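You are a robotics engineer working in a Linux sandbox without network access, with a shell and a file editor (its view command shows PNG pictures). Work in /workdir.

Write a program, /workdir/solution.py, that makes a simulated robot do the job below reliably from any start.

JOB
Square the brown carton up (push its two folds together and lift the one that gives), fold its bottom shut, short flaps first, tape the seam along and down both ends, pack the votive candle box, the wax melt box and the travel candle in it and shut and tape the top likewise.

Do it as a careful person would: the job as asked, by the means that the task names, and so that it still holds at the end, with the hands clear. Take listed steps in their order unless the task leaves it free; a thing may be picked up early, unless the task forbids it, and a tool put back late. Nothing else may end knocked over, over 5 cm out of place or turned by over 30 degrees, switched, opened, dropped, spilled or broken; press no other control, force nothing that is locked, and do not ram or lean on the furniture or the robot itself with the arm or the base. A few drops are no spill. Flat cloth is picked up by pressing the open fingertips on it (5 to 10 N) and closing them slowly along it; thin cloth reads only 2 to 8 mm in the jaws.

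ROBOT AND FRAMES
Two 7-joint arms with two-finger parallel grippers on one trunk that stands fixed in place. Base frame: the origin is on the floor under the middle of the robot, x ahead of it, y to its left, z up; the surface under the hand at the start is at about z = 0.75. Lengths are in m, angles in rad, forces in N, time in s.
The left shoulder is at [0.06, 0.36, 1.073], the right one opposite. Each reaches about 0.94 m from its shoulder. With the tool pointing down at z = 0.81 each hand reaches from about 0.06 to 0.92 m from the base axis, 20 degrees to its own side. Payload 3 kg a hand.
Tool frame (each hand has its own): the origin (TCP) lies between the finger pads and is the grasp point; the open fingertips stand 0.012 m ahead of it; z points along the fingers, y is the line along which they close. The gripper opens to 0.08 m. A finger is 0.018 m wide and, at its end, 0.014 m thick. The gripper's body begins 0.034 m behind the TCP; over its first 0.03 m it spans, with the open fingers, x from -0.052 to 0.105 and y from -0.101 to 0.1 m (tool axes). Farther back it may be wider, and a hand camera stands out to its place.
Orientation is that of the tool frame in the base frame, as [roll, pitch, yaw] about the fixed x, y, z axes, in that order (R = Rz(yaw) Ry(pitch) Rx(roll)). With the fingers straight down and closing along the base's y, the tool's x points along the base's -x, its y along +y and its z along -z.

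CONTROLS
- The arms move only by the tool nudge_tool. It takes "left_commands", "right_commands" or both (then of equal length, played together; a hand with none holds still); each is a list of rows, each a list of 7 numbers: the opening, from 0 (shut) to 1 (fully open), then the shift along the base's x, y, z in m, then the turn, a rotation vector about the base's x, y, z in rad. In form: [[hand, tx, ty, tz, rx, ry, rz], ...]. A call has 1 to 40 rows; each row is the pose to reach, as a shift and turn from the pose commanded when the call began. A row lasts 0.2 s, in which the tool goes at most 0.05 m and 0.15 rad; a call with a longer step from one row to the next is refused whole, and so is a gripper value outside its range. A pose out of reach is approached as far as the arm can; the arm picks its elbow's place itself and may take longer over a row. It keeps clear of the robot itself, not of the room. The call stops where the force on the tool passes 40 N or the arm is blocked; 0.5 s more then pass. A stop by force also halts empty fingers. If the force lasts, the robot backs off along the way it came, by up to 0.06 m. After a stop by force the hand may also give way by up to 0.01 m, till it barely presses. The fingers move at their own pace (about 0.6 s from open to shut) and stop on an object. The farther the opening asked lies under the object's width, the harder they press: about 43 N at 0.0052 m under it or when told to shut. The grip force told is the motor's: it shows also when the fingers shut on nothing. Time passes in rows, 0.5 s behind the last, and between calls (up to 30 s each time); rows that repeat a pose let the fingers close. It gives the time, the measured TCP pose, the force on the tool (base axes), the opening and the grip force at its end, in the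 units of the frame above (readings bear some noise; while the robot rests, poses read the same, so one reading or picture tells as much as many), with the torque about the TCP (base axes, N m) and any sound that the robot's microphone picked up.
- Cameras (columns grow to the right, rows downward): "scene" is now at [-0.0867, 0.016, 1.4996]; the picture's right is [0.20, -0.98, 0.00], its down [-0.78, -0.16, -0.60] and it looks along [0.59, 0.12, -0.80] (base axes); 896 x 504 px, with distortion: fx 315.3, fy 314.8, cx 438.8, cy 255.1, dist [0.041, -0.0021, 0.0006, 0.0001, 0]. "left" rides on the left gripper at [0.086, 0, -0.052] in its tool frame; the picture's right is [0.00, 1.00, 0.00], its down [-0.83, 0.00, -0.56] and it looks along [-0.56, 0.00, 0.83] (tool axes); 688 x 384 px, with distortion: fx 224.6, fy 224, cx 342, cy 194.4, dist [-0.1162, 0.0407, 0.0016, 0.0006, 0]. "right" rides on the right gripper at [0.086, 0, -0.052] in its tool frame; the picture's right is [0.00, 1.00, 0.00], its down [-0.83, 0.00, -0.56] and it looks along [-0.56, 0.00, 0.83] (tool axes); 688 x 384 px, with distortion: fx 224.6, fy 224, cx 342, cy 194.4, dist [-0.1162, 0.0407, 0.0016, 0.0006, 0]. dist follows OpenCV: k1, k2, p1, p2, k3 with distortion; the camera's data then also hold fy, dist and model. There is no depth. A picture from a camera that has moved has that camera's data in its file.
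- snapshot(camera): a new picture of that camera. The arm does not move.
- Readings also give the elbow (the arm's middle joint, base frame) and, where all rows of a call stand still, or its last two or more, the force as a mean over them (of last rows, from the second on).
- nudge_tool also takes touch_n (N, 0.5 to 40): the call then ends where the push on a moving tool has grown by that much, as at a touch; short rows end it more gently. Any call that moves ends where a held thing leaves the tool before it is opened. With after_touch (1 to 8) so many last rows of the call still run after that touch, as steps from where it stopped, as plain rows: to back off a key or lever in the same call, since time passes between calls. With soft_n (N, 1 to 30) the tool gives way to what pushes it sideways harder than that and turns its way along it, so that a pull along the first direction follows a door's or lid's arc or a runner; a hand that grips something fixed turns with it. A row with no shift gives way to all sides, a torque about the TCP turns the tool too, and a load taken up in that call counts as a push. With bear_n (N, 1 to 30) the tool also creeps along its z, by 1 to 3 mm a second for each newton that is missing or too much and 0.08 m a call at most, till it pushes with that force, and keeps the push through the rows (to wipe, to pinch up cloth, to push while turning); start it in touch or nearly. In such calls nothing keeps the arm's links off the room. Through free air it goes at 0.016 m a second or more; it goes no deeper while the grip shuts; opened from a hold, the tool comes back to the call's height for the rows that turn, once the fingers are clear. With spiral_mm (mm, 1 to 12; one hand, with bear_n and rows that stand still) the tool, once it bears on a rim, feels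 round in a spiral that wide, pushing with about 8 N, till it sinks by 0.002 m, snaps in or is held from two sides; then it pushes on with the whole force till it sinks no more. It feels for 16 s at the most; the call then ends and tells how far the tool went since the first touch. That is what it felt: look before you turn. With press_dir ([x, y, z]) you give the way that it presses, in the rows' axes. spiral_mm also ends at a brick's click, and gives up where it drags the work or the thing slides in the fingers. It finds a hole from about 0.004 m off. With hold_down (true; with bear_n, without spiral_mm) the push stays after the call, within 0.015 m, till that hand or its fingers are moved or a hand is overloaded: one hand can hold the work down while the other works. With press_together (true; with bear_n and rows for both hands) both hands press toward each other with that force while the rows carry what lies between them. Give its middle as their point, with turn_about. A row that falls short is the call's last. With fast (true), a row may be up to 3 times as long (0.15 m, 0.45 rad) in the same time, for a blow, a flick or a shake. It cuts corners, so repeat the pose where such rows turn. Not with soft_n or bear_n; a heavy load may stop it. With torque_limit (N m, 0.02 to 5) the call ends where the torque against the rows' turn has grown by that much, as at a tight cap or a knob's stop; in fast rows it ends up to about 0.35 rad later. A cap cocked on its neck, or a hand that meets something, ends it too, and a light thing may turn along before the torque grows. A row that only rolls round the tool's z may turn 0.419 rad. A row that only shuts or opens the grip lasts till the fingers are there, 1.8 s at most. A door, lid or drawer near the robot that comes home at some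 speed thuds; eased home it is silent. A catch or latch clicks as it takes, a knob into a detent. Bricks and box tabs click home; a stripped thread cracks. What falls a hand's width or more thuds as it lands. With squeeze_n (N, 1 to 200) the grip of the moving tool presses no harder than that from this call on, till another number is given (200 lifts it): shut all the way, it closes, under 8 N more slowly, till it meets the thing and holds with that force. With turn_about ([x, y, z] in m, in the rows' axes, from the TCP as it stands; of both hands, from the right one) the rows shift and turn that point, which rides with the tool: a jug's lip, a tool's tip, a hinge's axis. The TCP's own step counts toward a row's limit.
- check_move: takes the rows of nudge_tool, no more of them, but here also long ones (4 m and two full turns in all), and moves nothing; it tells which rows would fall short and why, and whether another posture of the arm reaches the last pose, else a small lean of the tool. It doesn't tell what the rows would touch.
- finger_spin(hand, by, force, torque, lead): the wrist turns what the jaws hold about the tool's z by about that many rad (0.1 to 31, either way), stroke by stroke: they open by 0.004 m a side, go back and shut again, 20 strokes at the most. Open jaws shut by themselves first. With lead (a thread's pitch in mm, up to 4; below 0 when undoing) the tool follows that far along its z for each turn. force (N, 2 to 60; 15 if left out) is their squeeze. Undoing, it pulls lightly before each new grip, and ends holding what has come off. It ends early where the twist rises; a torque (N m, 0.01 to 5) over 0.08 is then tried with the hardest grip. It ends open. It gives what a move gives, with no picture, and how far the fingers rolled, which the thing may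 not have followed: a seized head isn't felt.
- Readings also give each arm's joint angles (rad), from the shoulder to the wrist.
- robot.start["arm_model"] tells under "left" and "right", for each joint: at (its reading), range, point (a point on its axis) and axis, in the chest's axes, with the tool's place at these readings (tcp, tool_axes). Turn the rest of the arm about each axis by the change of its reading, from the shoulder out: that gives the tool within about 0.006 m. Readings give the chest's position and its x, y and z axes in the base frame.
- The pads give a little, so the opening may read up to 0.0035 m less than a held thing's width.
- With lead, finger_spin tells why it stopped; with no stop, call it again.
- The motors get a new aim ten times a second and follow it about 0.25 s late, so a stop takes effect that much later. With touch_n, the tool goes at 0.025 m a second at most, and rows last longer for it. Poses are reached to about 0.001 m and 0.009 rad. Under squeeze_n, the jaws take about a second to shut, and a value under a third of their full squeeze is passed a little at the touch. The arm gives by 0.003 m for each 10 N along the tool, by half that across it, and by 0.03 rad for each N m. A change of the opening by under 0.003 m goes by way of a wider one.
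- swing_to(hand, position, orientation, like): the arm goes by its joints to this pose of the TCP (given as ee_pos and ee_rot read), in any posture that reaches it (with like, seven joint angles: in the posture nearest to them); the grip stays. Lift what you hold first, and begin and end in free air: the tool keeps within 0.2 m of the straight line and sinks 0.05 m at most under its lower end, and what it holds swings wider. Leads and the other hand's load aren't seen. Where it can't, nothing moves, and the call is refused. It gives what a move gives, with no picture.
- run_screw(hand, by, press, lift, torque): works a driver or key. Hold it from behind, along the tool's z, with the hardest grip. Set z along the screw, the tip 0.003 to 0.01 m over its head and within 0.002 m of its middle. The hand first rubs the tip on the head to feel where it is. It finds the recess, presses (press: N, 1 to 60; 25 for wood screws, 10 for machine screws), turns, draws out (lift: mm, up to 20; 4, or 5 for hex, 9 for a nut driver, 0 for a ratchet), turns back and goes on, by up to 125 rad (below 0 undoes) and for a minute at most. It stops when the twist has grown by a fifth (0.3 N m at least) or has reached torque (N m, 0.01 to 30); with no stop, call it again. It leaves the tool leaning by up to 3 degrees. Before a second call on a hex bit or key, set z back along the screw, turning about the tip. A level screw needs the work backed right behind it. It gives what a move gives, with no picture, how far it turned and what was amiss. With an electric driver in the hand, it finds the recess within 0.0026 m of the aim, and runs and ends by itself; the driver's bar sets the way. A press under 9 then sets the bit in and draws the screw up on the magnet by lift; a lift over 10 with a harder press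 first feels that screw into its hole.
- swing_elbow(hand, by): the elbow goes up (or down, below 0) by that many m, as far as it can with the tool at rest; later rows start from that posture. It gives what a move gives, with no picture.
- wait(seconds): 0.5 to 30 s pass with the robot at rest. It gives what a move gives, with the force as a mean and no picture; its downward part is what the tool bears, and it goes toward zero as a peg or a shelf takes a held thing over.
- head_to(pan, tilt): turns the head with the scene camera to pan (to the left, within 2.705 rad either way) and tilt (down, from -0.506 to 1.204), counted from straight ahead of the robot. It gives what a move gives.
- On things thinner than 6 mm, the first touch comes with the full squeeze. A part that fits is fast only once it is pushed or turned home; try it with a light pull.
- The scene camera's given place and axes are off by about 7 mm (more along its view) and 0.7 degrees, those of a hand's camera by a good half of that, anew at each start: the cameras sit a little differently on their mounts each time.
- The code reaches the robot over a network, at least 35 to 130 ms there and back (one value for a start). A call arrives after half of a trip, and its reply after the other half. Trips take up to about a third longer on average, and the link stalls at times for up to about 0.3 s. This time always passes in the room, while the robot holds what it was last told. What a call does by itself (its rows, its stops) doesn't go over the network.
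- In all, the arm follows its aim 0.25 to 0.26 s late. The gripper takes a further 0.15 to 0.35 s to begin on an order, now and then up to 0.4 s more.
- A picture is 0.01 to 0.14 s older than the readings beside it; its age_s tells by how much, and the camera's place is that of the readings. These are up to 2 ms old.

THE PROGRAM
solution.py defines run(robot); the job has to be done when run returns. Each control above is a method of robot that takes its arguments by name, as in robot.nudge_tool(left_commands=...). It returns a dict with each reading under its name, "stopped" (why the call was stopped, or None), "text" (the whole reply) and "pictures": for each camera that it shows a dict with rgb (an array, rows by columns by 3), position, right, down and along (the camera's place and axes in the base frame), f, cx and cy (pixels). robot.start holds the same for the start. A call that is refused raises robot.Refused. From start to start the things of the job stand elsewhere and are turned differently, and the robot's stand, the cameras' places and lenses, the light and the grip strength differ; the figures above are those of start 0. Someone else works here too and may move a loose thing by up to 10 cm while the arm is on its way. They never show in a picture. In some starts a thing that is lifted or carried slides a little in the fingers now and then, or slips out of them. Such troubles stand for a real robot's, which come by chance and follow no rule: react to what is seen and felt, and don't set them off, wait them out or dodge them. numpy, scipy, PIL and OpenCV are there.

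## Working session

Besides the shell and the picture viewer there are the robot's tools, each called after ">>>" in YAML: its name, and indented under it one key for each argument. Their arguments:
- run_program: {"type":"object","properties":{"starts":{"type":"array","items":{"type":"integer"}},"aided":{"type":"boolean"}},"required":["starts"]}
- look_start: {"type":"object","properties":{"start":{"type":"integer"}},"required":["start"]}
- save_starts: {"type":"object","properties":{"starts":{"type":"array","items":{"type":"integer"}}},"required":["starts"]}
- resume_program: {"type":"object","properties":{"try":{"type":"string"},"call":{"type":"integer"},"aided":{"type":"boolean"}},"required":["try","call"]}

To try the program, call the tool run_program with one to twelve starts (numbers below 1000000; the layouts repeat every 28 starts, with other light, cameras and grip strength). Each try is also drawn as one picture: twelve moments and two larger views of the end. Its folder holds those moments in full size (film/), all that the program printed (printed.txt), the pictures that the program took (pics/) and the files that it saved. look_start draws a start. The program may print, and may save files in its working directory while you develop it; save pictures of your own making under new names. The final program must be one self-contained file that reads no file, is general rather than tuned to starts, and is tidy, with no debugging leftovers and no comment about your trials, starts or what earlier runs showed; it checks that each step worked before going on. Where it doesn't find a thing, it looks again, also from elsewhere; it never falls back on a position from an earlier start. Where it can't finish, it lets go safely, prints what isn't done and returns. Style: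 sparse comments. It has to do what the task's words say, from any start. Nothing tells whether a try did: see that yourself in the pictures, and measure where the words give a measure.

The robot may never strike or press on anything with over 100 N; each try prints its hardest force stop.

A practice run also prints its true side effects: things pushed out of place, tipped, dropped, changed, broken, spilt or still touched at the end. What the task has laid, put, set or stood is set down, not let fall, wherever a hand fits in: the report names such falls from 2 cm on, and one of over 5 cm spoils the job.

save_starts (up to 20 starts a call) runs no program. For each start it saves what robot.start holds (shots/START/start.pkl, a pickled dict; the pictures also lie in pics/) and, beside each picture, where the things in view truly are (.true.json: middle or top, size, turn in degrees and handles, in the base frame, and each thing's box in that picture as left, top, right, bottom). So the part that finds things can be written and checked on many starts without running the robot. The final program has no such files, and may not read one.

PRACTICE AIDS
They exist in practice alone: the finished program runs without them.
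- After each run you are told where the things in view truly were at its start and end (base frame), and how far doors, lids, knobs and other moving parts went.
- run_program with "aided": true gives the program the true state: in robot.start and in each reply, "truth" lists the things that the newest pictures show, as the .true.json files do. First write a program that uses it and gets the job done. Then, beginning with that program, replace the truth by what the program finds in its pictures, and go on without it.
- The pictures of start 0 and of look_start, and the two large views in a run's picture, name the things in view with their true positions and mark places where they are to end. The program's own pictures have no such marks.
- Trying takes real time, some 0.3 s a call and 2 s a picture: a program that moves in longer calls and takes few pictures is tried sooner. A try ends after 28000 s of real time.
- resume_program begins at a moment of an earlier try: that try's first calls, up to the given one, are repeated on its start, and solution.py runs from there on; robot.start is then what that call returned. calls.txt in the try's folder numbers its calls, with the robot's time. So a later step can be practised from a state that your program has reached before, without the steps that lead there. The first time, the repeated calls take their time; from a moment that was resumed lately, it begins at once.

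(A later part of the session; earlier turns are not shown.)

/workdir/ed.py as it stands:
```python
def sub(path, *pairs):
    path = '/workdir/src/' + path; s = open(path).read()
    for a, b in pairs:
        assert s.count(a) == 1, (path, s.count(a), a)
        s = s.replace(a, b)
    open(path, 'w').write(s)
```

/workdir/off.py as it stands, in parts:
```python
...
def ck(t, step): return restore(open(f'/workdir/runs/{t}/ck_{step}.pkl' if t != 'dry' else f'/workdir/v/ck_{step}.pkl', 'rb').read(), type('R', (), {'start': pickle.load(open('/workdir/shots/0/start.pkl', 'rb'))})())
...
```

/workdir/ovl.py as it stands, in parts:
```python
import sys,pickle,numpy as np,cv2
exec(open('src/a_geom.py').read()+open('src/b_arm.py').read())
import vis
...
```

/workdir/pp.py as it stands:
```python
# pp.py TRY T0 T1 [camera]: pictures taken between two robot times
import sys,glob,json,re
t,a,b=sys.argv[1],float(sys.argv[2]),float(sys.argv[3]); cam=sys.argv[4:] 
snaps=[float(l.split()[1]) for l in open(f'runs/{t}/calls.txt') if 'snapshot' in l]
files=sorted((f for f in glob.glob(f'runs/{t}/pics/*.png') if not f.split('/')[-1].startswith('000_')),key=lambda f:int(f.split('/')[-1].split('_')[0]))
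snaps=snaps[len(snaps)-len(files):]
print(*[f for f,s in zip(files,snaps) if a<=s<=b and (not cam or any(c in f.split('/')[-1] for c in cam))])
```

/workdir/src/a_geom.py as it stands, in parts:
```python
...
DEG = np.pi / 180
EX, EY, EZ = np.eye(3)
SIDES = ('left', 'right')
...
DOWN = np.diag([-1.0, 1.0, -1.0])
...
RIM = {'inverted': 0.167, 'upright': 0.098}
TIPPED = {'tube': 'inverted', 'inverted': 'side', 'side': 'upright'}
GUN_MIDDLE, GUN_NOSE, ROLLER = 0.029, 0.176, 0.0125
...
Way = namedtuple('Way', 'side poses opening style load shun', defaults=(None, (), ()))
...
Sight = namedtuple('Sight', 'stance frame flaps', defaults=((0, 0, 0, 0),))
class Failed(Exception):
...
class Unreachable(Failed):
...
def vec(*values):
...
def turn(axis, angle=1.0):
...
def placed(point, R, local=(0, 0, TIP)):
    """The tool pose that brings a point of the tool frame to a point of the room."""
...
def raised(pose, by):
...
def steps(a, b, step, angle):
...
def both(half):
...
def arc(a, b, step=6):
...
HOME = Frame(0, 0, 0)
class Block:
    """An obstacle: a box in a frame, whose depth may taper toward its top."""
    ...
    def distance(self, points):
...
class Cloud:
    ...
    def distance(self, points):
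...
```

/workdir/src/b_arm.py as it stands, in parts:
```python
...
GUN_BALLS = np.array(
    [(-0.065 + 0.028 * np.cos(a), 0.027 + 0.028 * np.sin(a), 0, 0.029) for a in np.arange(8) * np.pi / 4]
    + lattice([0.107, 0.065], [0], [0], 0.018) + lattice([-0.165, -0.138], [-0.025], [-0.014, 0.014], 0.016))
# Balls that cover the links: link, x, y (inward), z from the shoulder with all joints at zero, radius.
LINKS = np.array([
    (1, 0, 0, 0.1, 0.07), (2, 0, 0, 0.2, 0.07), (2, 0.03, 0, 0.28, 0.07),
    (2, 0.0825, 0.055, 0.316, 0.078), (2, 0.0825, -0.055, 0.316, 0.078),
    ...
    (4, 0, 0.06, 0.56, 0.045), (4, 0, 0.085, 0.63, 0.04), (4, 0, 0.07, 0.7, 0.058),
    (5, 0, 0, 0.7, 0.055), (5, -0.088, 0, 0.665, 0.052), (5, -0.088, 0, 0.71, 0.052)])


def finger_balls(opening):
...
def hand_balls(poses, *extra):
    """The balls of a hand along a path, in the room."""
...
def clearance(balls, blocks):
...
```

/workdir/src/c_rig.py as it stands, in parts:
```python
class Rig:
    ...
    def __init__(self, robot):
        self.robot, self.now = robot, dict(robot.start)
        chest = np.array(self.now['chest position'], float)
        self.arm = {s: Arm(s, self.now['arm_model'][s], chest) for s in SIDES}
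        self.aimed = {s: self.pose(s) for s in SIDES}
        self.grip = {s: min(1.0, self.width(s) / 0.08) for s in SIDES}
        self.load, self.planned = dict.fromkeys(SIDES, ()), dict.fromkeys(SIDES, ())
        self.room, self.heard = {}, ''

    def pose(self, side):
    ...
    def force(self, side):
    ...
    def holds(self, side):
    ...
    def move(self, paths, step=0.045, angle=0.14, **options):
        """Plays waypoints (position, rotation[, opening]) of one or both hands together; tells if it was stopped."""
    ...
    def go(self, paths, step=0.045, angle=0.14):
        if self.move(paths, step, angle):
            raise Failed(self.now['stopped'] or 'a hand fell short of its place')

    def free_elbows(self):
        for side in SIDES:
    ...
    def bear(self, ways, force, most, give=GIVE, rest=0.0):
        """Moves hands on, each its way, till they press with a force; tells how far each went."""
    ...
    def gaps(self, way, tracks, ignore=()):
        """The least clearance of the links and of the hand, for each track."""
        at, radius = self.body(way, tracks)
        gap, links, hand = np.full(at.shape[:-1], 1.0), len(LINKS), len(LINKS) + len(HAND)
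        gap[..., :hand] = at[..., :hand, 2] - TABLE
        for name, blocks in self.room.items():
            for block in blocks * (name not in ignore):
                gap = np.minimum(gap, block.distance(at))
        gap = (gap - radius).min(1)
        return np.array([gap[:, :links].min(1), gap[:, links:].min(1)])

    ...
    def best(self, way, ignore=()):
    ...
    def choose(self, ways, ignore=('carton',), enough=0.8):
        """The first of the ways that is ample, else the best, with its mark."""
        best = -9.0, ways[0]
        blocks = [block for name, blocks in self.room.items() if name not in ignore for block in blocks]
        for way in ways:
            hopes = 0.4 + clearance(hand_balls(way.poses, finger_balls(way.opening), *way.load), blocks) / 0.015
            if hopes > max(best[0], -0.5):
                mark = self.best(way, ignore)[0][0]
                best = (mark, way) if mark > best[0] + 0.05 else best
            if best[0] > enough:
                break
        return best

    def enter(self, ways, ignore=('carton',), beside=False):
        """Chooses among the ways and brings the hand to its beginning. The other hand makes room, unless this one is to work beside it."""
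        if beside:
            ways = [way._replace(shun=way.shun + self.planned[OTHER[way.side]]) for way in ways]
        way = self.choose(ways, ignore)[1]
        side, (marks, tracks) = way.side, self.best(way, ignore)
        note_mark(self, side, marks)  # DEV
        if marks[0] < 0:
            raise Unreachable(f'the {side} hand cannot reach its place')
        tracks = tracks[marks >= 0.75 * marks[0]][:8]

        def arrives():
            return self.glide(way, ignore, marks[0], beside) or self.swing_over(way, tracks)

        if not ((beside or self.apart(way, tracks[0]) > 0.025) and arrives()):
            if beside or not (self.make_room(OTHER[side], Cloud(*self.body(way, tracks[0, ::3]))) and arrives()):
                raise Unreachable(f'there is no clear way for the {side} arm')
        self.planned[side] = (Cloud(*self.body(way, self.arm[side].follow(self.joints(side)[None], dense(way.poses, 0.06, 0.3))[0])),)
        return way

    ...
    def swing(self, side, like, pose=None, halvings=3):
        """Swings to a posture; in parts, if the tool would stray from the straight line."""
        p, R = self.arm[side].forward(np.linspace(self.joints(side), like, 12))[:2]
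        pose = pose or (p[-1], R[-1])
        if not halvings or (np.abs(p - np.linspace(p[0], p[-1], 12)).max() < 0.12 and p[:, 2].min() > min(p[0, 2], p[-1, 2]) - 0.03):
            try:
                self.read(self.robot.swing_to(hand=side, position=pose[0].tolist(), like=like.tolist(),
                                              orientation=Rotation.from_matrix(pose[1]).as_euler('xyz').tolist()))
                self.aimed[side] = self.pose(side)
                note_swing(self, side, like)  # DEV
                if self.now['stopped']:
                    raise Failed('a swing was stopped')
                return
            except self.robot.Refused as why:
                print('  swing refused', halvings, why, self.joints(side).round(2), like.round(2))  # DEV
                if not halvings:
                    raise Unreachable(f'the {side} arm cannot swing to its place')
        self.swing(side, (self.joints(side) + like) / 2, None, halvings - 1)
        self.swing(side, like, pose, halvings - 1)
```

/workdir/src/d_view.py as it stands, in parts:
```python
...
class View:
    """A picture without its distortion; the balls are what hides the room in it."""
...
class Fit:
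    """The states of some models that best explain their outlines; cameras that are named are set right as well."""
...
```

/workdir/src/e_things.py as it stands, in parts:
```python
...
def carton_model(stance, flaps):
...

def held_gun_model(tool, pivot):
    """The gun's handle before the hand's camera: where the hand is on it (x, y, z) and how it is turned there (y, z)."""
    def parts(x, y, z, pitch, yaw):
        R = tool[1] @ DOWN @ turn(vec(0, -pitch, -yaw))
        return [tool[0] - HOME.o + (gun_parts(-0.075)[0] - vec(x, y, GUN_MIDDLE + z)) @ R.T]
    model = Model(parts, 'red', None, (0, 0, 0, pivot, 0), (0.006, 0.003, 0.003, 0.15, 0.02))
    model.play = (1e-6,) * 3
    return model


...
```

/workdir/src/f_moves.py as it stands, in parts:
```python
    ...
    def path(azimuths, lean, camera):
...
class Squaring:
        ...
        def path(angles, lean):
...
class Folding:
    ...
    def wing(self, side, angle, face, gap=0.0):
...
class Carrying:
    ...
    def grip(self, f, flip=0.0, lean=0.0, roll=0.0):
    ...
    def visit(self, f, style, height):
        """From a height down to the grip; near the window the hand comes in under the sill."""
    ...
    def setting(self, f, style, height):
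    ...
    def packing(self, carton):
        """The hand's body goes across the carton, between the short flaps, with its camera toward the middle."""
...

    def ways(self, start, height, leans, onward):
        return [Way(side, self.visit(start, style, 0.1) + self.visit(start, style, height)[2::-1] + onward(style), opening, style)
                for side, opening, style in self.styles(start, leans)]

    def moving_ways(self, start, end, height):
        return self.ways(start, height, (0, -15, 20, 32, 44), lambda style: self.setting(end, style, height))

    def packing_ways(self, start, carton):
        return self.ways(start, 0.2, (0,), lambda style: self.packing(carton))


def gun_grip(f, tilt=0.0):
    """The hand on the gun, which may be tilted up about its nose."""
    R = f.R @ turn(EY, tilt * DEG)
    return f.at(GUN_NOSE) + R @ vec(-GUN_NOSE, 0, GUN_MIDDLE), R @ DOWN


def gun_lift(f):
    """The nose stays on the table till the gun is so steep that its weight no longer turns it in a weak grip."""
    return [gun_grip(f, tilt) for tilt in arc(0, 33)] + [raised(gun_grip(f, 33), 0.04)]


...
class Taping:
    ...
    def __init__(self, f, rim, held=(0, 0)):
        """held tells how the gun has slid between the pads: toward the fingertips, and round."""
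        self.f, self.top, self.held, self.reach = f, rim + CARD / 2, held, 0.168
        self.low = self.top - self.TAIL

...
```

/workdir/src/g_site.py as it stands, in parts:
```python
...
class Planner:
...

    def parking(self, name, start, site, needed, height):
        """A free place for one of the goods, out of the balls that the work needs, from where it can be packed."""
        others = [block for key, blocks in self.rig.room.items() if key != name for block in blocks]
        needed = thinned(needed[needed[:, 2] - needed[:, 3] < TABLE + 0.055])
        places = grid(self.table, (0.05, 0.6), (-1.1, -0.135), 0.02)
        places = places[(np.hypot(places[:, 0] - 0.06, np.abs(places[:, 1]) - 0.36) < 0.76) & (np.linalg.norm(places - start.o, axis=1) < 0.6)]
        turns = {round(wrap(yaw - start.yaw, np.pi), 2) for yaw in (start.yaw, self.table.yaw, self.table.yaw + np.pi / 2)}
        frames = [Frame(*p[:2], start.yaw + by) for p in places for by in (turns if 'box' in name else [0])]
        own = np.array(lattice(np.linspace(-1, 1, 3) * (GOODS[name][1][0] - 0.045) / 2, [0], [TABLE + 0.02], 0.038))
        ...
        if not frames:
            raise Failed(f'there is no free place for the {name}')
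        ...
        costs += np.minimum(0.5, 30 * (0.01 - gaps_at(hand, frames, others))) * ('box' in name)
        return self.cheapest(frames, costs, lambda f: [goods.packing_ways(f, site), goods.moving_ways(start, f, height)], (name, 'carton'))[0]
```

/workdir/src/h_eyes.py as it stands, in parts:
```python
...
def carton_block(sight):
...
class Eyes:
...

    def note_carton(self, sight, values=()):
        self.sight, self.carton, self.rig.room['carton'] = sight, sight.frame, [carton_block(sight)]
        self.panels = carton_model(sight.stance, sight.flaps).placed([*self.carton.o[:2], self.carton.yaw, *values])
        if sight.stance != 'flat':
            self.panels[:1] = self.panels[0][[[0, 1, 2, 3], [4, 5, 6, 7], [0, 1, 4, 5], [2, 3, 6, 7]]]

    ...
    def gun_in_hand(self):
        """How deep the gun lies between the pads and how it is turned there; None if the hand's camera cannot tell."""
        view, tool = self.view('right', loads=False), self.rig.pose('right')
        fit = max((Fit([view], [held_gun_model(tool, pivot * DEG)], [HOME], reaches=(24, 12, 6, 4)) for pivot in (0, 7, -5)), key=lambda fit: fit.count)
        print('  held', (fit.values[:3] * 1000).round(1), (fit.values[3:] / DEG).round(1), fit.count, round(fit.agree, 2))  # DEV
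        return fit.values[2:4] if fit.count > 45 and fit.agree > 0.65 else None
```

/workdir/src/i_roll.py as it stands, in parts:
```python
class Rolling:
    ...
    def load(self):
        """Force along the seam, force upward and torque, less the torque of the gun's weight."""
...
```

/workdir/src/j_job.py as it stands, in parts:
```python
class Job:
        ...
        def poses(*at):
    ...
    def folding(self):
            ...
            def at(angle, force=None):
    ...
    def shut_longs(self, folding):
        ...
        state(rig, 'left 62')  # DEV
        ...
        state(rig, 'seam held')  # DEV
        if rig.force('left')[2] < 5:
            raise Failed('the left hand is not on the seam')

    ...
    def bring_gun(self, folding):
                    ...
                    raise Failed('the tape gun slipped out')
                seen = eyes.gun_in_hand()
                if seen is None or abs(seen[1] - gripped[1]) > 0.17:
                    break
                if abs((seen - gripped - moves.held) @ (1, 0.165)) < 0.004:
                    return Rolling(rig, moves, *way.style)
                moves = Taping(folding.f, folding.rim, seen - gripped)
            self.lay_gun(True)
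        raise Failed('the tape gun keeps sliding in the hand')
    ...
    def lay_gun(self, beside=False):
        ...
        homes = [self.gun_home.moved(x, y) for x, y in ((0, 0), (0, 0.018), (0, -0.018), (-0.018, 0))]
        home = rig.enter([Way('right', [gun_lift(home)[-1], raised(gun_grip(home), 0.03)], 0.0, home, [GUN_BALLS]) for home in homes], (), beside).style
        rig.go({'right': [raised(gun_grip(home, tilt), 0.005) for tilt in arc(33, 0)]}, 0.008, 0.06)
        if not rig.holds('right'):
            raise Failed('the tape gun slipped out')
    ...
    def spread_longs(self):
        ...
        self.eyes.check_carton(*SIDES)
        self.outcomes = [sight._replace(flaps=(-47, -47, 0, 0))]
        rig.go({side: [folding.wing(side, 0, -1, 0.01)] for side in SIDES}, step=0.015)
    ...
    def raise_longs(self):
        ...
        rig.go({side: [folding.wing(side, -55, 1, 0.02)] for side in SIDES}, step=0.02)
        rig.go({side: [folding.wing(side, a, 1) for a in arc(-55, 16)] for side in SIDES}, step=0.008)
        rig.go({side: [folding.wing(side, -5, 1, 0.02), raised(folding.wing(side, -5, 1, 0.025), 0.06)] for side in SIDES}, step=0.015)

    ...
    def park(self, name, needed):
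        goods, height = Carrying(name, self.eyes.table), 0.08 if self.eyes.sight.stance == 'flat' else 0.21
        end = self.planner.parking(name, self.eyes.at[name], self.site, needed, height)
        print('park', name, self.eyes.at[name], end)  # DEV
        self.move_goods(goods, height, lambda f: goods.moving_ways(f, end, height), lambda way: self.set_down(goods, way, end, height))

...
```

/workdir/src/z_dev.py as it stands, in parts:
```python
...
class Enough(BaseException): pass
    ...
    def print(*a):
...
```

View /workdir/v/s.png

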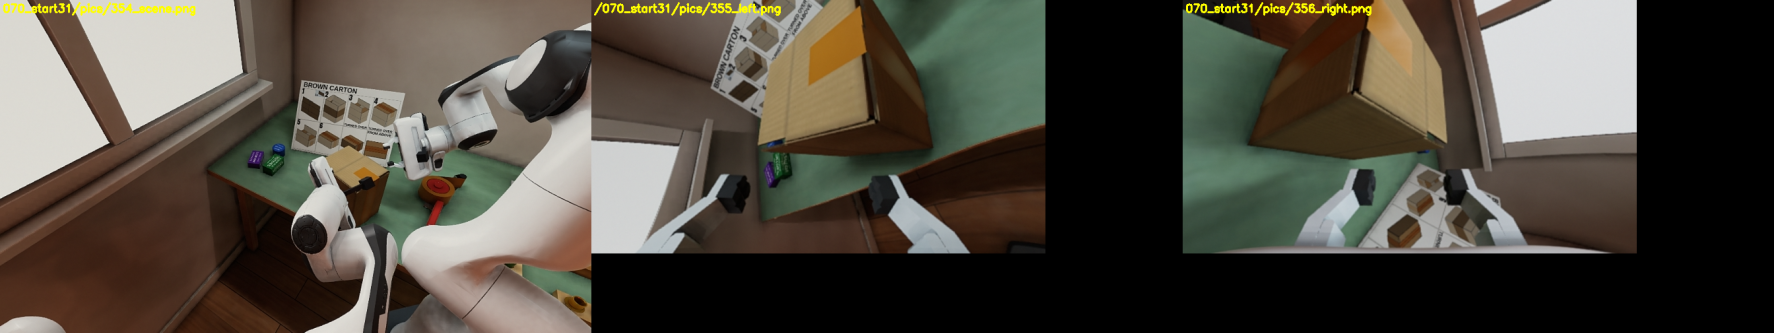

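```bash
cd /workdir && python - <<'E'
import json, numpy as np, cv2
def ray(f, px):
    d = json.load(open(f)); K = np.array([[d['f'],0,d['cx']],[0,d['fy'],d['cy']],[0,0,1]])
    u = cv2.undistortPoints(np.array([[px]], float), K, np.array(d['dist'])).ravel()
    return np.array(d['position']), u[0]*np.array(d['right'])+u[1]*np.array(d['down'])+np.array(d['along'])
for f, pxs in (('runs/070_start50/pics/444_left.json', [(185,214),(20,365)]), ('runs/070_start46/pics/496_right.json', [((1535-1183)/0.66,(472-333)/0.66)])):
    for px in pxs:
        o, r = ray(f, px); print(px, (o + r*(0.74-o[2])/r[2]).round(3), (o + r*(0-o[1])/r[1]).round(3))
E
sed -n '/== 10seal/,/== 15/p' runs/070_start38/log.txt | cut -c1-200 | grep -v vacant | head -40
```

```text
(185, 214) [-0.177 -0.019  0.74 ] [-0.159  0.     0.756]
(20, 365) [-3.324 -2.634  0.74 ] [-0.254  0.     1.092]
(533.3333333333333, 210.6060606060606) [-0.159 -0.003  0.74 ] [-0.162  0.     0.738]
== 10seal call 127 t 228
237 held L -2,0,5 R 0,-1,-1 Bl91 Br91 sq87 @10,1,-1.0
249 right 45 L -1,-1,4 R 1,0,7 Bf46 Bl92 Br91 sq87 @10,0,-0.7
260 right shut L 0,0,-1 R -2,-1,11 B= sq87 @9,3,-0.1
272 left 62 L 2,-4,5 R 0,2,11 B= Bk61 sq87 @9,4,-0.1
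279 seam held L -2,-2,17 R 0,0,0 B= sq87 @9,3,-0.1
    (0.4177, 0.0890, -1.5) [0.0009 0.0012 0.0216] [ 1. 90. 90. 90. 90.]
    (0.4162, 0.0915, 1.5) [0.0033 0.0007 0.0103] [ 0. 45. 45. 50. 50.]
    (0.4163, 0.0915, 1.5) [0.0034 0.0007 0.0107] [ 0. -1. 45. 50. 50.]
279 SEE inverted (0.4177, 0.0890, -1.5) err -4,-1,-3.2 v 1 90 90 90 90 [shut n78 a0.82 f0.39; shut n58 a0.84 f0.29; shut n58 a0.83 f0.30] B= sq87
295 SEE tape (0.4147, -0.1272, -3.4) err -1,-1,-0.4 [tape n206 a0.95 f0.92]
  held [ 1.4  0.6 -0.3] [0.5 0.4] 75 0.95
308 gun 0.0219 26.3 L -1,-1,16 R 0,-1,-4 B= sq87 @4,1,0.3
  held [1.  2.1 4.8] [26.   1.7] 43 0.57
  STOP 331.4 stopped in row 23 (right hand): the force on the tool passed its limit at 40 N (the readings are from after th [('right', array([0.0045, 0.0002, 0.0184]))]
Trouble in seal: stopped in row 23 (right hand): the force on the tool passed its limit at 40 N (the readings are from after the stop); the commanded pose is now the measured one
  RETRY 331 seal:2037 bring_gun:2056 lay_gun:2091 go:362 
== 11lay_gun call 177 t 337
  STOP 341.4 stopped in row 2 (right hand): the held thing left the tool; the commanded pose is now the measured one [('right', array([ 0.0438, -0.0022,  0.1253]))]
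Trouble in lay_gun: stopped in row 2 (right hand): the held thing left the tool; the commanded pose is now the measured one
  RETRY 341 lay_gun:2091 go:362 
== 12review call 184 t 345
350 SEE inverted (0.4177, 0.0902, -0.0) err -0,-1,-0.3 v 3 54 54 54 59 [inve n243 a0.85 f0.45; inve n226 a0.69 f0.41; inve n226 a0.69 f0.41] Bf53 Bk53 Bl89 Br89 sq88
350 SEE tape (0.3760, -0.1375, -4.0) err -3,0,-0.0 [tape n13 a0.38 f0.06; tape n133 a0.92 f0.60 m0.42]
== 13take_gun call 189 t 350
364 SEE tape (0.3773, -0.1370, -4.1) err -2,1,-0.1 [tape n208 a0.96 f0.91]
  held [ 2.6  0.7 -0.8] [0.7 0.4] 77 0.95
377 gun 0.0220 25.9 L 0,-1,0 R 0,0,-4 Bf53 Bk53 Bl89 Br89 sq88 @0,1,0.3
== 14lay_gun call 199 t 377
390 SEE tape (0.4136, -0.1276, -3.7) err -2,1,0.3 [tape n209 a0.96 f0.93]
== 15seal call 208 t 390
```

```bash
cd /workdir && sed -n '/== 7review/,/== 10seal/p' runs/070_start38/log.txt | cut -c1-200; sed -n '/== 10seal/,/== 11/p' runs/070_start38/log.txt | head -3; sed -n '/== 15seal/,/== 18/p' runs/070_start38/log.txt | cut -c1-160 | head -24; echo; grep -hE "SEE (inverted|upright|side|tube|flat)" runs/070_*/log.txt | awk '{split($8,e,","); if (sqrt(e[1]^2+e[2]^2)>3.5 || e[3]>1.5 || e[3]<-1.5) print}' | cut -c1-190
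```

```text
== 7review call 105 t 196
200 SEE inverted (0.4114, 0.0838, 3.0) err -1,-1,-0.1 v 6 3 0 -1 3 [inve n202 a0.84 f0.41] sq84
== 8crease_shorts call 110 t 200
  vacant 0.000
208 on short L 0,1,6 R 0,1,0 sq84 @2,1,0.1
213 short L -3,1,2 R 0,1,-1 Br105 sq87 @4,-1,-1.6
218 on short L -1,0,7 R 0,1,0 Br53 sq87 @3,-1,-1.9
222 short L 0,1,5 R 0,0,0 Bl108 Br63 sq89 @3,3,-1.3
== 9review call 122 t 224
228 SEE inverted (0.4121, 0.0866, 1.8) err -2,-1,-0.2 v 2 -1 0 50 50 [inve n219 a0.82 f0.41] Bl54 Br53 sq88
== 10seal call 127 t 228
== 10seal call 127 t 228
  vacant 0.005
237 held L -2,0,5 R 0,-1,-1 Bl91 Br91 sq87 @10,1,-1.0
== 15seal call 208 t 390
397 right 45 L 0,0,0 R 0,0,0 Bf56 Bk53 Bl89 Br89 sq88 @0,1,0.3
404 right shut L 1,0,0 R -2,0,10 B= Bk52 sq88 @1,3,0.3
409 left 62 L 1,0,1 R -2,0,10 B= Bk58 sq88 @1,3,0.3
416 seam held L 0,0,4 R 0,0,0 B= sq88 @1,4,0.3
Trouble in seal: the left hand is not on the seam
  RETRY 416 seal:2032 shut_longs:2027 
== 16review call 225 t 420
423 SEE inverted (0.4142, 0.0952, -2.1) err -1,-1,-0.4 v 2 54 54 56 68 [inve n282 a0.84 f0.52; inve n285 a0.86 f0.52; inve n288 a0.85 f0.53] Bf52 Bk52 Bl88 Br88
== 17seal call 230 t 423
429 right 45 L 0,-1,0 R 0,0,0 Bf56 Bk52 Bl88 Br88 sq88 @1,1,0.2
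437 right shut L 0,-1,0 R 0,1,8 B= Bk52 sq88 @1,3,0.4
442 left 62 L 0,0,2 R 0,0,10 B= Bk59 sq88 @1,3,0.4
449 seam held L 0,0,6 R 0,1,0 B= sq88 @1,3,0.4
    (0.4117, 0.0983, -4.0) [0.0009 0.0014 0.0253] [ 0. 90. 90. 90. 90.]
    (0.4118, 0.0998, -2.5) [0.003  0.0011 0.0175] [ 0. 45. 45. 50. 50.]
    (0.4121, 0.0997, -2.5) [0.0028 0.001  0.0147] [ 1. 54. 45. 50. 50.]
449 SEE inverted (0.4117, 0.0983, -4.0) err -3,-0,-2.3 v 0 90 90 90 90 [shut n82 a0.93 f0.43; shut n58 a0.92 f0.31; shut n59 a0.92 f0.32] B= sq88
  LOW 449 right 0.12 [0.  0.8 2.9 2.3 1.4 1.1 3.1]
459 SEE tape (0.4139, -0.1278, -3.6) err -2,1,0.4 [tape n212 a0.96 f0.93]
  held [ 1.3  0.9 -0.4] [1.1 0.4] 77 0.95
472 gun 0.0221 25.7 L 0,-1,5 R 0,0,-5 B= sq88 @3,0,0.8
  LOW 472 right 0.27 [0.1 1.6 2.9 1.8 1.7 0.5 3.6]
  held [-2.2  1.6  0.5] [0.7 1. ] 75 0.82

267 SEE inverted (0.4529, 0.1076, -0.3) err -4,2,-1.1 v 2 90 90 90 90 [shut n71 a0.84 f0.39; shut n52 a0.75 f0.32; shut n51 a0.71 f0.32] B= sq87
432 SEE inverted (0.4579, 0.1056, 1.8) err -2,-0,2.2 v 2 89 87 90 90 [inve n287 a0.81 f0.55; inve n228 a0.80 f0.47; inve n202 a0.76 f0.41] B= sq87
751 SEE upright (0.4478, 0.0984, 2.7) err -4,1,-2.5 v -3 91 87 90 90 [shut n130 a0.87 f0.66; shut n74 a0.76 f0.45; shut n73 a0.73 f0.45] Bf90 Br90 Tf90 Tk90 Tl90 Tr90 sq87
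914 SEE upright (0.4505, 0.0981, 2.8) err -1,0,-2.4 v -2 89 91 89 89 [upri n443 a0.87 f0.85; upri n331 a0.79 f0.68; upri n266 a0.77 f0.55] Bf90 Br90 Tf90 Tk90 Tl90 Tr90 sq87
258 SEE inverted (0.5204, 0.0860, -1.4) err -3,2,-2.5 v 1 90 90 90 90 [shut n66 a0.75 f0.39; shut n55 a0.75 f0.37; shut n57 a0.73 f0.39] B= sq87
335 SEE inverted (0.4831, -0.3572, 21.3) err -3,3,-2.1 v 0 89 90 90 90 [shut n80 a0.95 f0.34; shut n70 a0.89 f0.36; shut n69 a0.92 f0.36] B= sq87
279 SEE inverted (0.4177, 0.0890, -1.5) err -4,-1,-3.2 v 1 90 90 90 90 [shut n78 a0.82 f0.39; shut n58 a0.84 f0.29; shut n58 a0.83 f0.30] B= sq87
449 SEE inverted (0.4117, 0.0983, -4.0) err -3,-0,-2.3 v 0 90 90 90 90 [shut n82 a0.93 f0.43; shut n58 a0.92 f0.31; shut n59 a0.92 f0.32] B= sq88
619 SEE inverted (0.4147, 0.0986, -2.0) err -1,-0,1.6 v 2 85 92 90 90 [inve n288 a0.82 f0.53; inve n184 a0.80 f0.37; inve n200 a0.78 f0.40] B= sq88
1163 SEE upright (0.4108, 0.0859, 2.5) err -2,-1,-1.9 v -1 88 84 89 89 [upri n363 a0.82 f0.72; upri n266 a0.74 f0.58; upri n225 a0.74 f0.49] Bf90 Br90 Tf90 Tk90 Tl90 Tr90 sq88
395 SEE inverted (0.4859, 0.1815, -6.1) err -2,3,0.8 v 1 90 90 90 90 [shut n86 a0.71 f0.39; shut n74 a0.73 f0.40; shut n73 a0.73 f0.41] B= sq87
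624 SEE side (0.4796, 0.1695, -2.8) err 1,-4,1.2 v -2 3 0 -1 2 [side n240 a0.83 f0.61; inve n136 a0.68 f0.24] B= sq87
1345 SEE upright (0.4545, 0.1693, 0.0) err -1,-2,-2.8 v -2 89 87 90 90 [upri n367 a0.79 f0.74; upri n251 a0.68 f0.57; upri n264 a0.66 f0.58] Tf90 Tk90 Tl90 Tr90 sq87
304 SEE inverted (0.5823, -0.3026, 14.2) err -4,0,-1.5 v 1 90 90 90 90 [shut n86 a0.91 f0.34; shut n96 a0.95 f0.42; shut n96 a0.95 f0.42] B= sq87
```

```bash
cd /workdir && python - <<'E'
from ed import sub
sub('h_eyes.py', ("""    def note_carton(self, sight, values=()):
        self.sight, self.carton, self.rig.room['carton'] = sight, sight.frame, [carton_block(sight)]
        self.panels = carton_model(sight.stance, sight.flaps).placed([*self.carton.o[:2], self.carton.yaw, *values])
""", """    def note_carton(self, sight, values=None):
        self.sight, self.carton, self.rig.room['carton'] = sight, sight.frame, [carton_block(sight)]
        model = carton_model(sight.stance, sight.flaps)
        self.panels = model.placed([*self.carton.o[:2], self.carton.yaw, *(model.values if values is None else values)])
"""))
sub('b_arm.py', ("""LINKS = np.array([
    (1, 0, 0, 0.1, 0.07),""", """LINKS = np.array([
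    (0, 0, 0, -0.14, 0.075), (0, 0, 0, 0, 0.085), (1, 0, 0, 0.1, 0.07),"""),
("""    (5, 0, 0, 0.7, 0.055), (5, -0.088, 0, 0.665, 0.052), (5, -0.088, 0, 0.71, 0.052)])
""", """    (5, 0, 0, 0.7, 0.055), (5, -0.088, 0, 0.665, 0.052), (5, -0.088, 0, 0.71, 0.052)])
HEAD = [Block(HOME, (-0.26, -0.14), both(0.025), (0, 0.7)), Block(HOME, (-0.22, -0.07), both(0.07), (0.7, 0.82))]
"""))
sub('c_rig.py', ("""        self.room, self.heard = {}, ''
""", """        self.room, self.heard, self.entered, self.balked = {'head': HEAD}, '', {}, []
"""),
("""        if self.move(paths, step, angle):
            raise Failed(""", """        if self.move(paths, step, angle):
            if 'left the tool' not in str(self.now['stopped']):
                self.balked += [self.entered[side] for side in paths if side in self.entered]
            raise Failed("""),
('''        """The least clearance of the links and of the hand, for each track."""
''', '''        """The least clearance of the links and of the hand, for each track; only the hand may ignore things."""
'''),
("""            for block in blocks * (name not in ignore):
                gap = np.minimum(gap, block.distance(at))
""", """            part = np.s_[:, :, :links if name in ignore else None]
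            for block in blocks:
                gap[part] = np.minimum(gap[part], block.distance(at[part]))
"""),
("""        best = -9.0, ways[0]
""", """        best = -9.0, ways[0] if ways else None
"""),
("""                mark = self.best(way, ignore)[0][0]
""", """                balks = sum(other.side == way.side and steps(other.poses[0], way.poses[0], 0.03, 0.1) < 2 for other in self.balked)
                mark = self.best(way, ignore)[0][0]
                mark = min(mark, mark * 0.6 ** balks)
"""),
("""        way = self.choose(ways, ignore)[1]
        side, (marks, tracks) = way.side, self.best(way, ignore)
""", """        way = self.choose(ways, ignore)[1]
        if not way:
            raise Unreachable('there is no room for a hand')
        side, (marks, tracks) = way.side, self.best(way, ignore)
        self.entered[side] = way
"""),
("""                raise Unreachable(f'there is no clear way for the {side} arm')
""", """                self.balked.append(way)
                raise Unreachable(f'there is no clear way for the {side} arm')
"""),
("""                if not halvings:
                    raise Unreachable(f'the {side} arm cannot swing to its place')
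""", """                if not halvings:
                    return self.go({side: [*zip(p[3:-1:4], R[3:-1:4]), pose]})
"""),
('''        """Swings to a posture; in parts, if the tool would stray from the straight line."""''',
 '''        """Swings to a posture; in parts, if the tool would stray from the straight line, and by rows where a short part is refused."""'''))
sub('f_moves.py', ("""    def ways(self, start, height, leans, onward):
        return [Way(side, self.visit(start, style, 0.1) + self.visit(start, style, height)[2::-1] + onward(style), opening, style)
                for side, opening, style in self.styles(start, leans)]

    def moving_ways(self, start, end, height):
        return self.ways(start, height, (0, -15, 20, 32, 44), lambda style: self.setting(end, style, height))

    def packing_ways(self, start, carton):
        return self.ways(start, 0.2, (0,), lambda style: self.packing(carton))
""", """    def ways(self, start, height, leans, onward, carton):
        styles = self.styles(start, leans)
        paths = {style: self.visit(start, style, 0.1) + self.visit(start, style, height)[2::-1] + onward(style) for style in {s[2] for s in styles}}
        clear = {style for style, path in paths.items() if clearance(hand_balls(path[:-1]), [carton_block(carton)]) > 0}
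        return [Way(side, paths[style], opening, style) for side, opening, style in styles if style in clear]

    def moving_ways(self, start, end, height, carton):
        return self.ways(start, height, (0, -15, 20, 32, 44), lambda style: self.setting(end, style, height), carton)

    def packing_ways(self, start, f):
        return self.ways(start, 0.2, (0,), lambda style: self.packing(f), Sight('upright', f, SPREAD))
"""),
('''def gun_grip(f, tilt=0.0):
    """The hand on the gun, which may be tilted up about its nose."""
    R = f.R @ turn(EY, tilt * DEG)
    return f.at(GUN_NOSE) + R @ vec(-GUN_NOSE, 0, GUN_MIDDLE), R @ DOWN


def gun_lift(f):
    """The nose stays on the table till the gun is so steep that its weight no longer turns it in a weak grip."""
    return [gun_grip(f, tilt) for tilt in arc(0, 33)] + [raised(gun_grip(f, 33), 0.04)]
''', '''def gun_grip(f, tilt=0.0, droop=0.0):
    """The hand on the gun, which may be tilted up about its nose and may droop between the pads."""
    return f.at(GUN_NOSE) + f.R @ turn(EY, tilt * DEG) @ vec(-GUN_NOSE, 0, GUN_MIDDLE), f.R @ turn(EY, max(0, tilt - droop) * DEG) @ DOWN


def gun_lift(f, droop=0.0):
    """The nose stays on the table till the gun is so steep that its weight no longer turns it in a weak grip."""
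    return [gun_grip(f, tilt, droop) for tilt in arc(0, 33)] + [raised(gun_grip(f, 33, droop), 0.04)]
'''))
sub('a_geom.py', ("""TIPPED = {""", """SPREAD = (-47, -47, 0, 0)
TIPPED = {"""))
sub('g_site.py', ("def parking(self, name, start, site, needed, height):", "def parking(self, name, start, site, needed, height, carton):"),
("goods.moving_ways(start, f, height)]", "goods.moving_ways(start, f, height, carton)]"))
sub('j_job.py', ("self.site, needed, height)\n", "self.site, needed, height, self.eyes.sight)\n"),
("lambda f: goods.moving_ways(f, end, height), ", "lambda f: goods.moving_ways(f, end, height, self.eyes.sight), "),
("flaps=(-47, -47, 0, 0))]", "flaps=SPREAD)]"),
("if rig.force('left')[2] < 5:", "if rig.force('left')[2] < 3:"),
("""        rig.go({side: [folding.wing(side, a, 1) for a in arc(-55, 16)] for side in SIDES}, step=0.008)
""", """        rig.go({side: [folding.wing(side, a, 1) for a in arc(-55, -5)] for side in SIDES}, step=0.008)
        rig.move({side: [folding.wing(side, a, 1) for a in arc(-5, 16)] for side in SIDES}, step=0.005, touch_n=12)
"""),
("""        home = rig.enter([Way('right', [gun_lift(home)[-1], raised(gun_grip(home), 0.03)], 0.0, home, [GUN_BALLS]) for home in homes], (), beside).style
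        rig.go({'right': [raised(gun_grip(home, tilt), 0.005) for tilt in arc(33, 0)]}, 0.008, 0.06)
""", """        seen = eyes.gun_in_hand()
        droop = 26 if seen is None else max(0, seen[1] / DEG)
        rig.load['right'] = (GUN_BALLS, np.column_stack([GUN_BALLS[:, :3] @ turn(EY, -droop * DEG), GUN_BALLS[:, 3]]))
        ways = [Way('right', [gun_lift(home, droop)[-1], raised(gun_grip(home), 0.03)], 0.0, home, [GUN_BALLS]) for home in homes]
        home = rig.enter(ways, (), beside).style
        rig.go({'right': [raised(gun_grip(home, tilt, droop), 0.005) for tilt in arc(33, 0)]}, 0.008, 0.06)
"""))
E
python - <<'E'
import sys; sys.path.insert(0,'/workdir')
from off import *
# sign check: droop positive = nose down relative to the hand
m = held_gun_model((vec(0,0,1.0), DOWN), 26*DEG); p = m.parts(*m.values)[0]
print('butt', p[:12].mean(0), 'front', p[12:].mean(0))
b = GUN_BALLS[-1,:3]; print((DOWN @ b).round(3), (DOWN @ (b @ turn(EY, -26*DEG))).round(3))
E
cat stubs.py; cat dryall.sh
```

```text
butt [-0.0674  0.      0.2171] front [0.0042 0.     0.2521]
[ 0.138 -0.025 -0.014] [ 0.118 -0.025 -0.073]
def _stubs(job):
    rig, eyes = job.rig, job.eyes
    import sys
    def caller(k=2): return sys._getframe(k)
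    def width(side):
        f = caller()
        if f.f_code.co_name == 'pick': return f.f_locals['goods'].wide
        return {'take_gun': 0.022, 'carry': 0.003, 'holds': 0.022}.get(f.f_code.co_name, rig.now[side + '_grip_width'])
    rig.width = width
    def force(side):
        f = caller(); f = f.f_back if f.f_code.co_name == '<listcomp>' else f
        return OUT[side] * 8 * f.f_locals['f'].y if f.f_code.co_name == 'tip' else EZ * 10 * (f.f_code.co_name == 'shut_longs')
    rig.force = force
    def bear(ways, force, most, give=0, rest=0):
        by = {'square': 0.003, 'tape': 0.004}.get(caller().f_code.co_name, 0.005)
        rig.go({s: [rig.shifted(s, w * by)] for s, w in ways.items()}); return dict.fromkeys(ways, by)
    rig.bear = bear
    read = rig.read
    def hearing(reply): read(reply); rig.heard += ' rip snap'
    rig.read = hearing
    def felt(self, way):
        q = np.abs(self.at - (0, self.moves.top - 0.5)) - (0.106, 0.5); out = np.maximum(q, 0); d = np.linalg.norm(out)
        n = out * np.sign(self.at) / d; F = n * max(0, ROLLER - d) / (0.0003 + 0.001 * abs(n[0]))
        return -way @ F + abs(self.twist) * 0.3
    Rolling.felt = felt
_stubs(job)
#!/bin/bash
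cd /workdir; printf '%s\n' "$@" | OMP_NUM_THREADS=1 xargs -P2 -I{} sh -c 'python3 dry.py {} > v/dry_{}.txt 2>&1'
for n in "$@"; do grep -v "plan site\|square flat" v/dry_$n.txt | cut -c1-170 | tr -s ' '; done
```

```bash
cd /workdir && python sheet.py v/s.png 3 0.7 $(python pp.py 070_start38 300 342 right scene); sed -n 160,184p runs/070_start38/calls.txt | tr '\n' ';'
```

```text
160 295.1 s snapshot;161 295.2 s snapshot;162 296.8 s nudge_tool;163 298.7 s nudge_tool;164 299.7 s nudge_tool;165 301.6 s nudge_tool;166 301.6 s snapshot;167 307.4 s nudge_tool;168 308.5 s wait;169 317.5 s nudge_tool;170 317.6 s snapshot;171 326.1 s nudge_tool;172 331.4 s nudge_tool;173 331.4 s snapshot;174 331.6 s snapshot;175 331.7 s snapshot;176 332.8 s wait;177 337.3 s nudge_tool;178 340.5 s nudge_tool;179 341.4 s nudge_tool;180 341.5 s snapshot;181 341.6 s snapshot;182 341.7 s snapshot;183 342.9 s wait;184 345.1 s nudge_tool;
```

View /workdir/v/s.png

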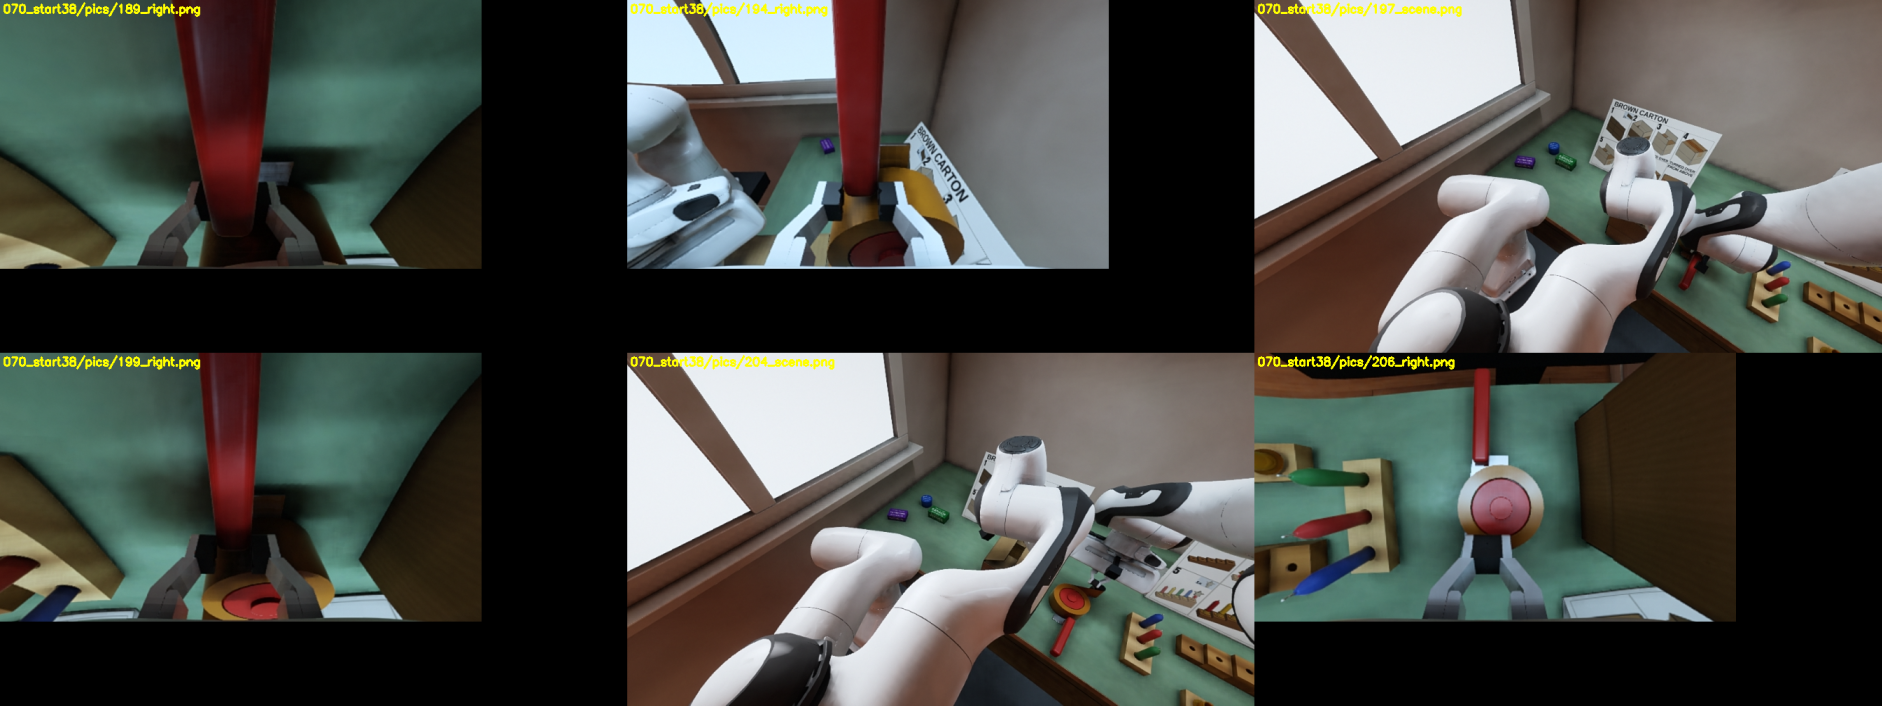

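```bash
cd /workdir && python - <<'E'
from ed import sub
sub('e_things.py', ("def held_gun_model(tool, pivot):", "def held_gun_model(tool, depth, pivot):"),
("(0, 0, 0, pivot, 0), (0.006, 0.003, 0.003, 0.15, 0.02))", "(0, 0, depth, pivot, 0), (0.006, 0.003, 0.003, 0.15, 0.02))"))
sub('h_eyes.py', ("""        fit = max((Fit([view], [held_gun_model(tool, pivot * DEG)], [HOME], reaches=(24, 12, 6, 4)) for pivot in (0, 7, -5)), key=lambda fit: fit.count)
""", """        guesses = [held_gun_model(tool, depth, pivot * DEG) for depth, pivot in ((0, 0), (0, 7), (0, -5), (0, -18), (0.008, 0), (0.016, 0), (0.016, -10))]
        fit = max((Fit([view], [guess], [HOME], reaches=(24, 12, 6, 4)) for guess in guesses), key=lambda fit: fit.count)
"""))
E
cat > t10.py <<'E'
from off import *
from PIL import Image
def test(t, ckn, files):
    job = ck(t, ckn); cam = job.eyes.cameras['right']
    for f in files:
        pic = json.load(open(f[:-4] + '.json')); pic['rgb'] = np.array(Image.open(f).convert('RGB'))
        A = np.column_stack([pic['right'], pic['down'], pic['along']]); a = np.arctan2(0.56, 0.83)
        L = np.column_stack([[0, 1, 0], [-np.cos(a), 0, -np.sin(a)], [-np.sin(a), 0, np.cos(a)]]); R = A @ L.T; p = pic['position'] - R @ vec(0.086, 0, -0.052)
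        fb = finger_balls(0.022 / 0.08); view = View(cam, pic, [(p + R @ b[:3], b[3]) for b in fb])
        print(f)
        for d, pv in ((0, 0), (0, 7), (0, -5), (0, -18), (0.008, 0), (0.016, 0), (0.016, -10)):
            fit = Fit([view], [held_gun_model((p, R), d, pv * DEG)], [HOME], reaches=(24, 12, 6, 4))
            print('  ', d, pv, (fit.values[:3] * 1000).round(1), (fit.values[3:] / DEG).round(1), fit.count, round(fit.agree, 2))
test('070_start38', '10seal', ['runs/070_start38/pics/%d_right.png' % k for k in (189, 194, 199)])
E
python t10.py; grep -h "  held \[" runs/0[67]*/log.txt | tr -d '[]' | awk '{printf "%s/%s/%s ", $4,$5,$7}'
```

```text
runs/070_start38/pics/189_right.png
   0 0 [ 2.   0.1 -1.3] [1.  0.3] 79 0.96
   0 7 [-3.4  0.2  0.8] [-1.3  0.3] 61 0.82
   0 -5 [ 0.3  0.2 -0.6] [0.3 0.4] 72 0.91
   0 -18 [-2.4 -0.3  0.5] [-1.5 -0.3] 53 0.74
   0.008 0 [ 0.2  0.2 -0.6] [0.3 0.3] 71 0.91
   0.016 0 [-2.   0.1  0.4] [-0.7  0.3] 69 0.9
   0.016 -10 [ 3.7 -0.2  3.2] [-2.9  0.1] 56 0.66
runs/070_start38/pics/194_right.png
   0 0 [6.3 2.  4.3] [25.6  2.1] 47 0.55
   0 7 [ 0.3 -0.1  3. ] [28.   0.3] 36 0.39
   0 -5 [1.6 3.6 0.5] [-3.4 -0. ] 28 0.72
   0 -18 [0. 0. 0.] [-18.   0.] 0 0.0
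   0.008 0 [ 8.2  0.1 19. ] [14.3  0.5] 85 0.71
   0.016 0 [ 4.2  0.4 23. ] [10.6  0.7] 92 0.79
   0.016 -10 [ 3.9  0.4 23.3] [10.2  0.8] 93 0.79
runs/070_start38/pics/199_right.png
   0 0 [-0.   1.5  4.1] [20.6  1.6] 50 0.57
   0 7 [1.5 1.5 3.3] [21.6  1.7] 51 0.62
   0 -5 [-2.4  1.5  4.4] [20.2  1.6] 44 0.64
   0 -18 [ 0.2 -0.   0. ] [-17.8   0. ] 1 0.5
   0.008 0 [ 4.4 -0.1 16.4] [9.2 0.2] 72 0.75
   0.016 0 [ 4.5 -0.2 21.8] [3.9 0.1] 106 0.91
   0.016 -10 [ 4.1 -0.2 22.1] [3.6 0.1] 107 0.91
-2.9/1.6/69 -2.2/-1.2/72 -2.2/-1.1/79 -3.4/1.3/68 -2.4/-0.8/64 -3.6/-0.1/71 -0.5/-1.1/61 -3.3/1.3/67 -3.9/0.6/69 -3.2/1.8/75 -2.9/1./70 -3.4/1.7/71 -3.4/0.5/73 -1.3/1.7/76 -0.4/1.2/82 -0.9/1.5/80 0.3/0.5/78 -1.5/0.8/75 -0.9/1.6/78 -1.4/0.8/76 -0.5/0.9/68 1.1/1.4/79 2./2.9/66 2.3/2.7/62 -0.4/1.6/78 1.6/1.9/67 -0.3/0.5/75 4.8/26./43 -0.8/0.7/77 -0.4/1.1/77 0.5/0.7/75 -0.5/0.9/86 1.4/0.6/74 0.5/1.4/77 1.2/1./72 0.7/1.7/79 1.8/0.8/65 -0.6/-0.1/62 -1.1/1.6/74 -0.5/1.2/74 -4.5/0.9/64 -2.6/0.2/70 
```

```bash
cd /workdir && python - <<'E'
from ed import sub
sub('h_eyes.py', ("((0, 0), (0, 7), (0, -5), (0, -18), (0.008, 0), (0.016, 0), (0.016, -10))", "((0, 0), (0, 7), (0, -5), (0.008, 0), (0.016, 0), (0.016, -10))"))
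sub('f_moves.py', ('''def gun_grip(f, tilt=0.0, droop=0.0):
    """The hand on the gun, which may be tilted up about its nose and may droop between the pads."""
    return f.at(GUN_NOSE) + f.R @ turn(EY, tilt * DEG) @ vec(-GUN_NOSE, 0, GUN_MIDDLE), f.R @ turn(EY, max(0, tilt - droop) * DEG) @ DOWN


def gun_lift(f, droop=0.0):
    """The nose stays on the table till the gun is so steep that its weight no longer turns it in a weak grip."""
    return [gun_grip(f, tilt, droop) for tilt in arc(0, 33)] + [raised(gun_grip(f, 33, droop), 0.04)]
''', '''def gun_grip(f, tilt=0.0, held=(0, 0)):
    """The hand on the gun, which may be tilted up about its nose; held tells how it has slid: toward the fingertips, and round."""
    R = f.R @ turn(EY, tilt * DEG)
    return f.at(GUN_NOSE) + R @ vec(-GUN_NOSE, 0, GUN_MIDDLE + held[0]), R @ turn(EY, held[1]) @ DOWN


def gun_lift(f, held=(0, 0)):
    """The nose stays on the table till the gun is so steep that its weight no longer turns it in a weak grip."""
    return [gun_grip(f, tilt, held) for tilt in arc(0, 33)] + [raised(gun_grip(f, 33, held), 0.04)]
'''),
('''        """held tells how the gun has slid between the pads: toward the fingertips, and round."""
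''', ''))
sub('j_job.py', ("""        droop = 26 if seen is None else max(0, seen[1] / DEG)
        rig.load['right'] = (GUN_BALLS, np.column_stack([GUN_BALLS[:, :3] @ turn(EY, -droop * DEG), GUN_BALLS[:, 3]]))
        ways = [Way('right', [gun_lift(home, droop)[-1], raised(gun_grip(home), 0.03)], 0.0, home, [GUN_BALLS]) for home in homes]
        home = rig.enter(ways, (), beside).style
        rig.go({'right': [raised(gun_grip(home, tilt, droop), 0.005) for tilt in arc(33, 0)]}, 0.008, 0.06)
        if not rig.holds('right'):
            raise Failed('the tape gun slipped out')
        rig.bear({'right': -EZ}, 1.5, 0.02)
""", """        held = (0, 0) if seen is None else (max(0, seen[0]), seen[1])
        ways = [Way('right', [gun_lift(home, held)[-1], raised(gun_grip(home), 0.03)], 0.0, home, [GUN_BALLS]) for home in homes]
        home = rig.enter(ways, (), beside).style
        rig.move({'right': [raised(gun_grip(home, tilt, held), 0.005) for tilt in arc(33, 0)]}, 0.005, 0.06, touch_n=10)
        if not rig.holds('right'):
            raise Failed('the tape gun slipped out')
        rig.bear({'right': -EZ}, 1.5, 0.03)
"""),
("if seen is None or abs(seen[1] - gripped[1]) > 0.17:", "if seen is None or (np.abs(seen - gripped) > (0.009, 0.17)).any():"))
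E
cat lay.py | head -5; (./dryall.sh 22 3 13 27 18 24 > v/dryall2.txt 2>&1; cat v/dryall2.txt); grep -B3 -A8 -E "layout (3|13|18)$" v/dryall.txt | head -70
```

```text
import json,glob,cv2,numpy as np,sys
from vis import *
def truth(n):
    o={}
    for cam in ('left','right','scene'):
Still running in the background as job /tmp/bash_jobs.1000/11c0e2a3305c (pid 10931).
```

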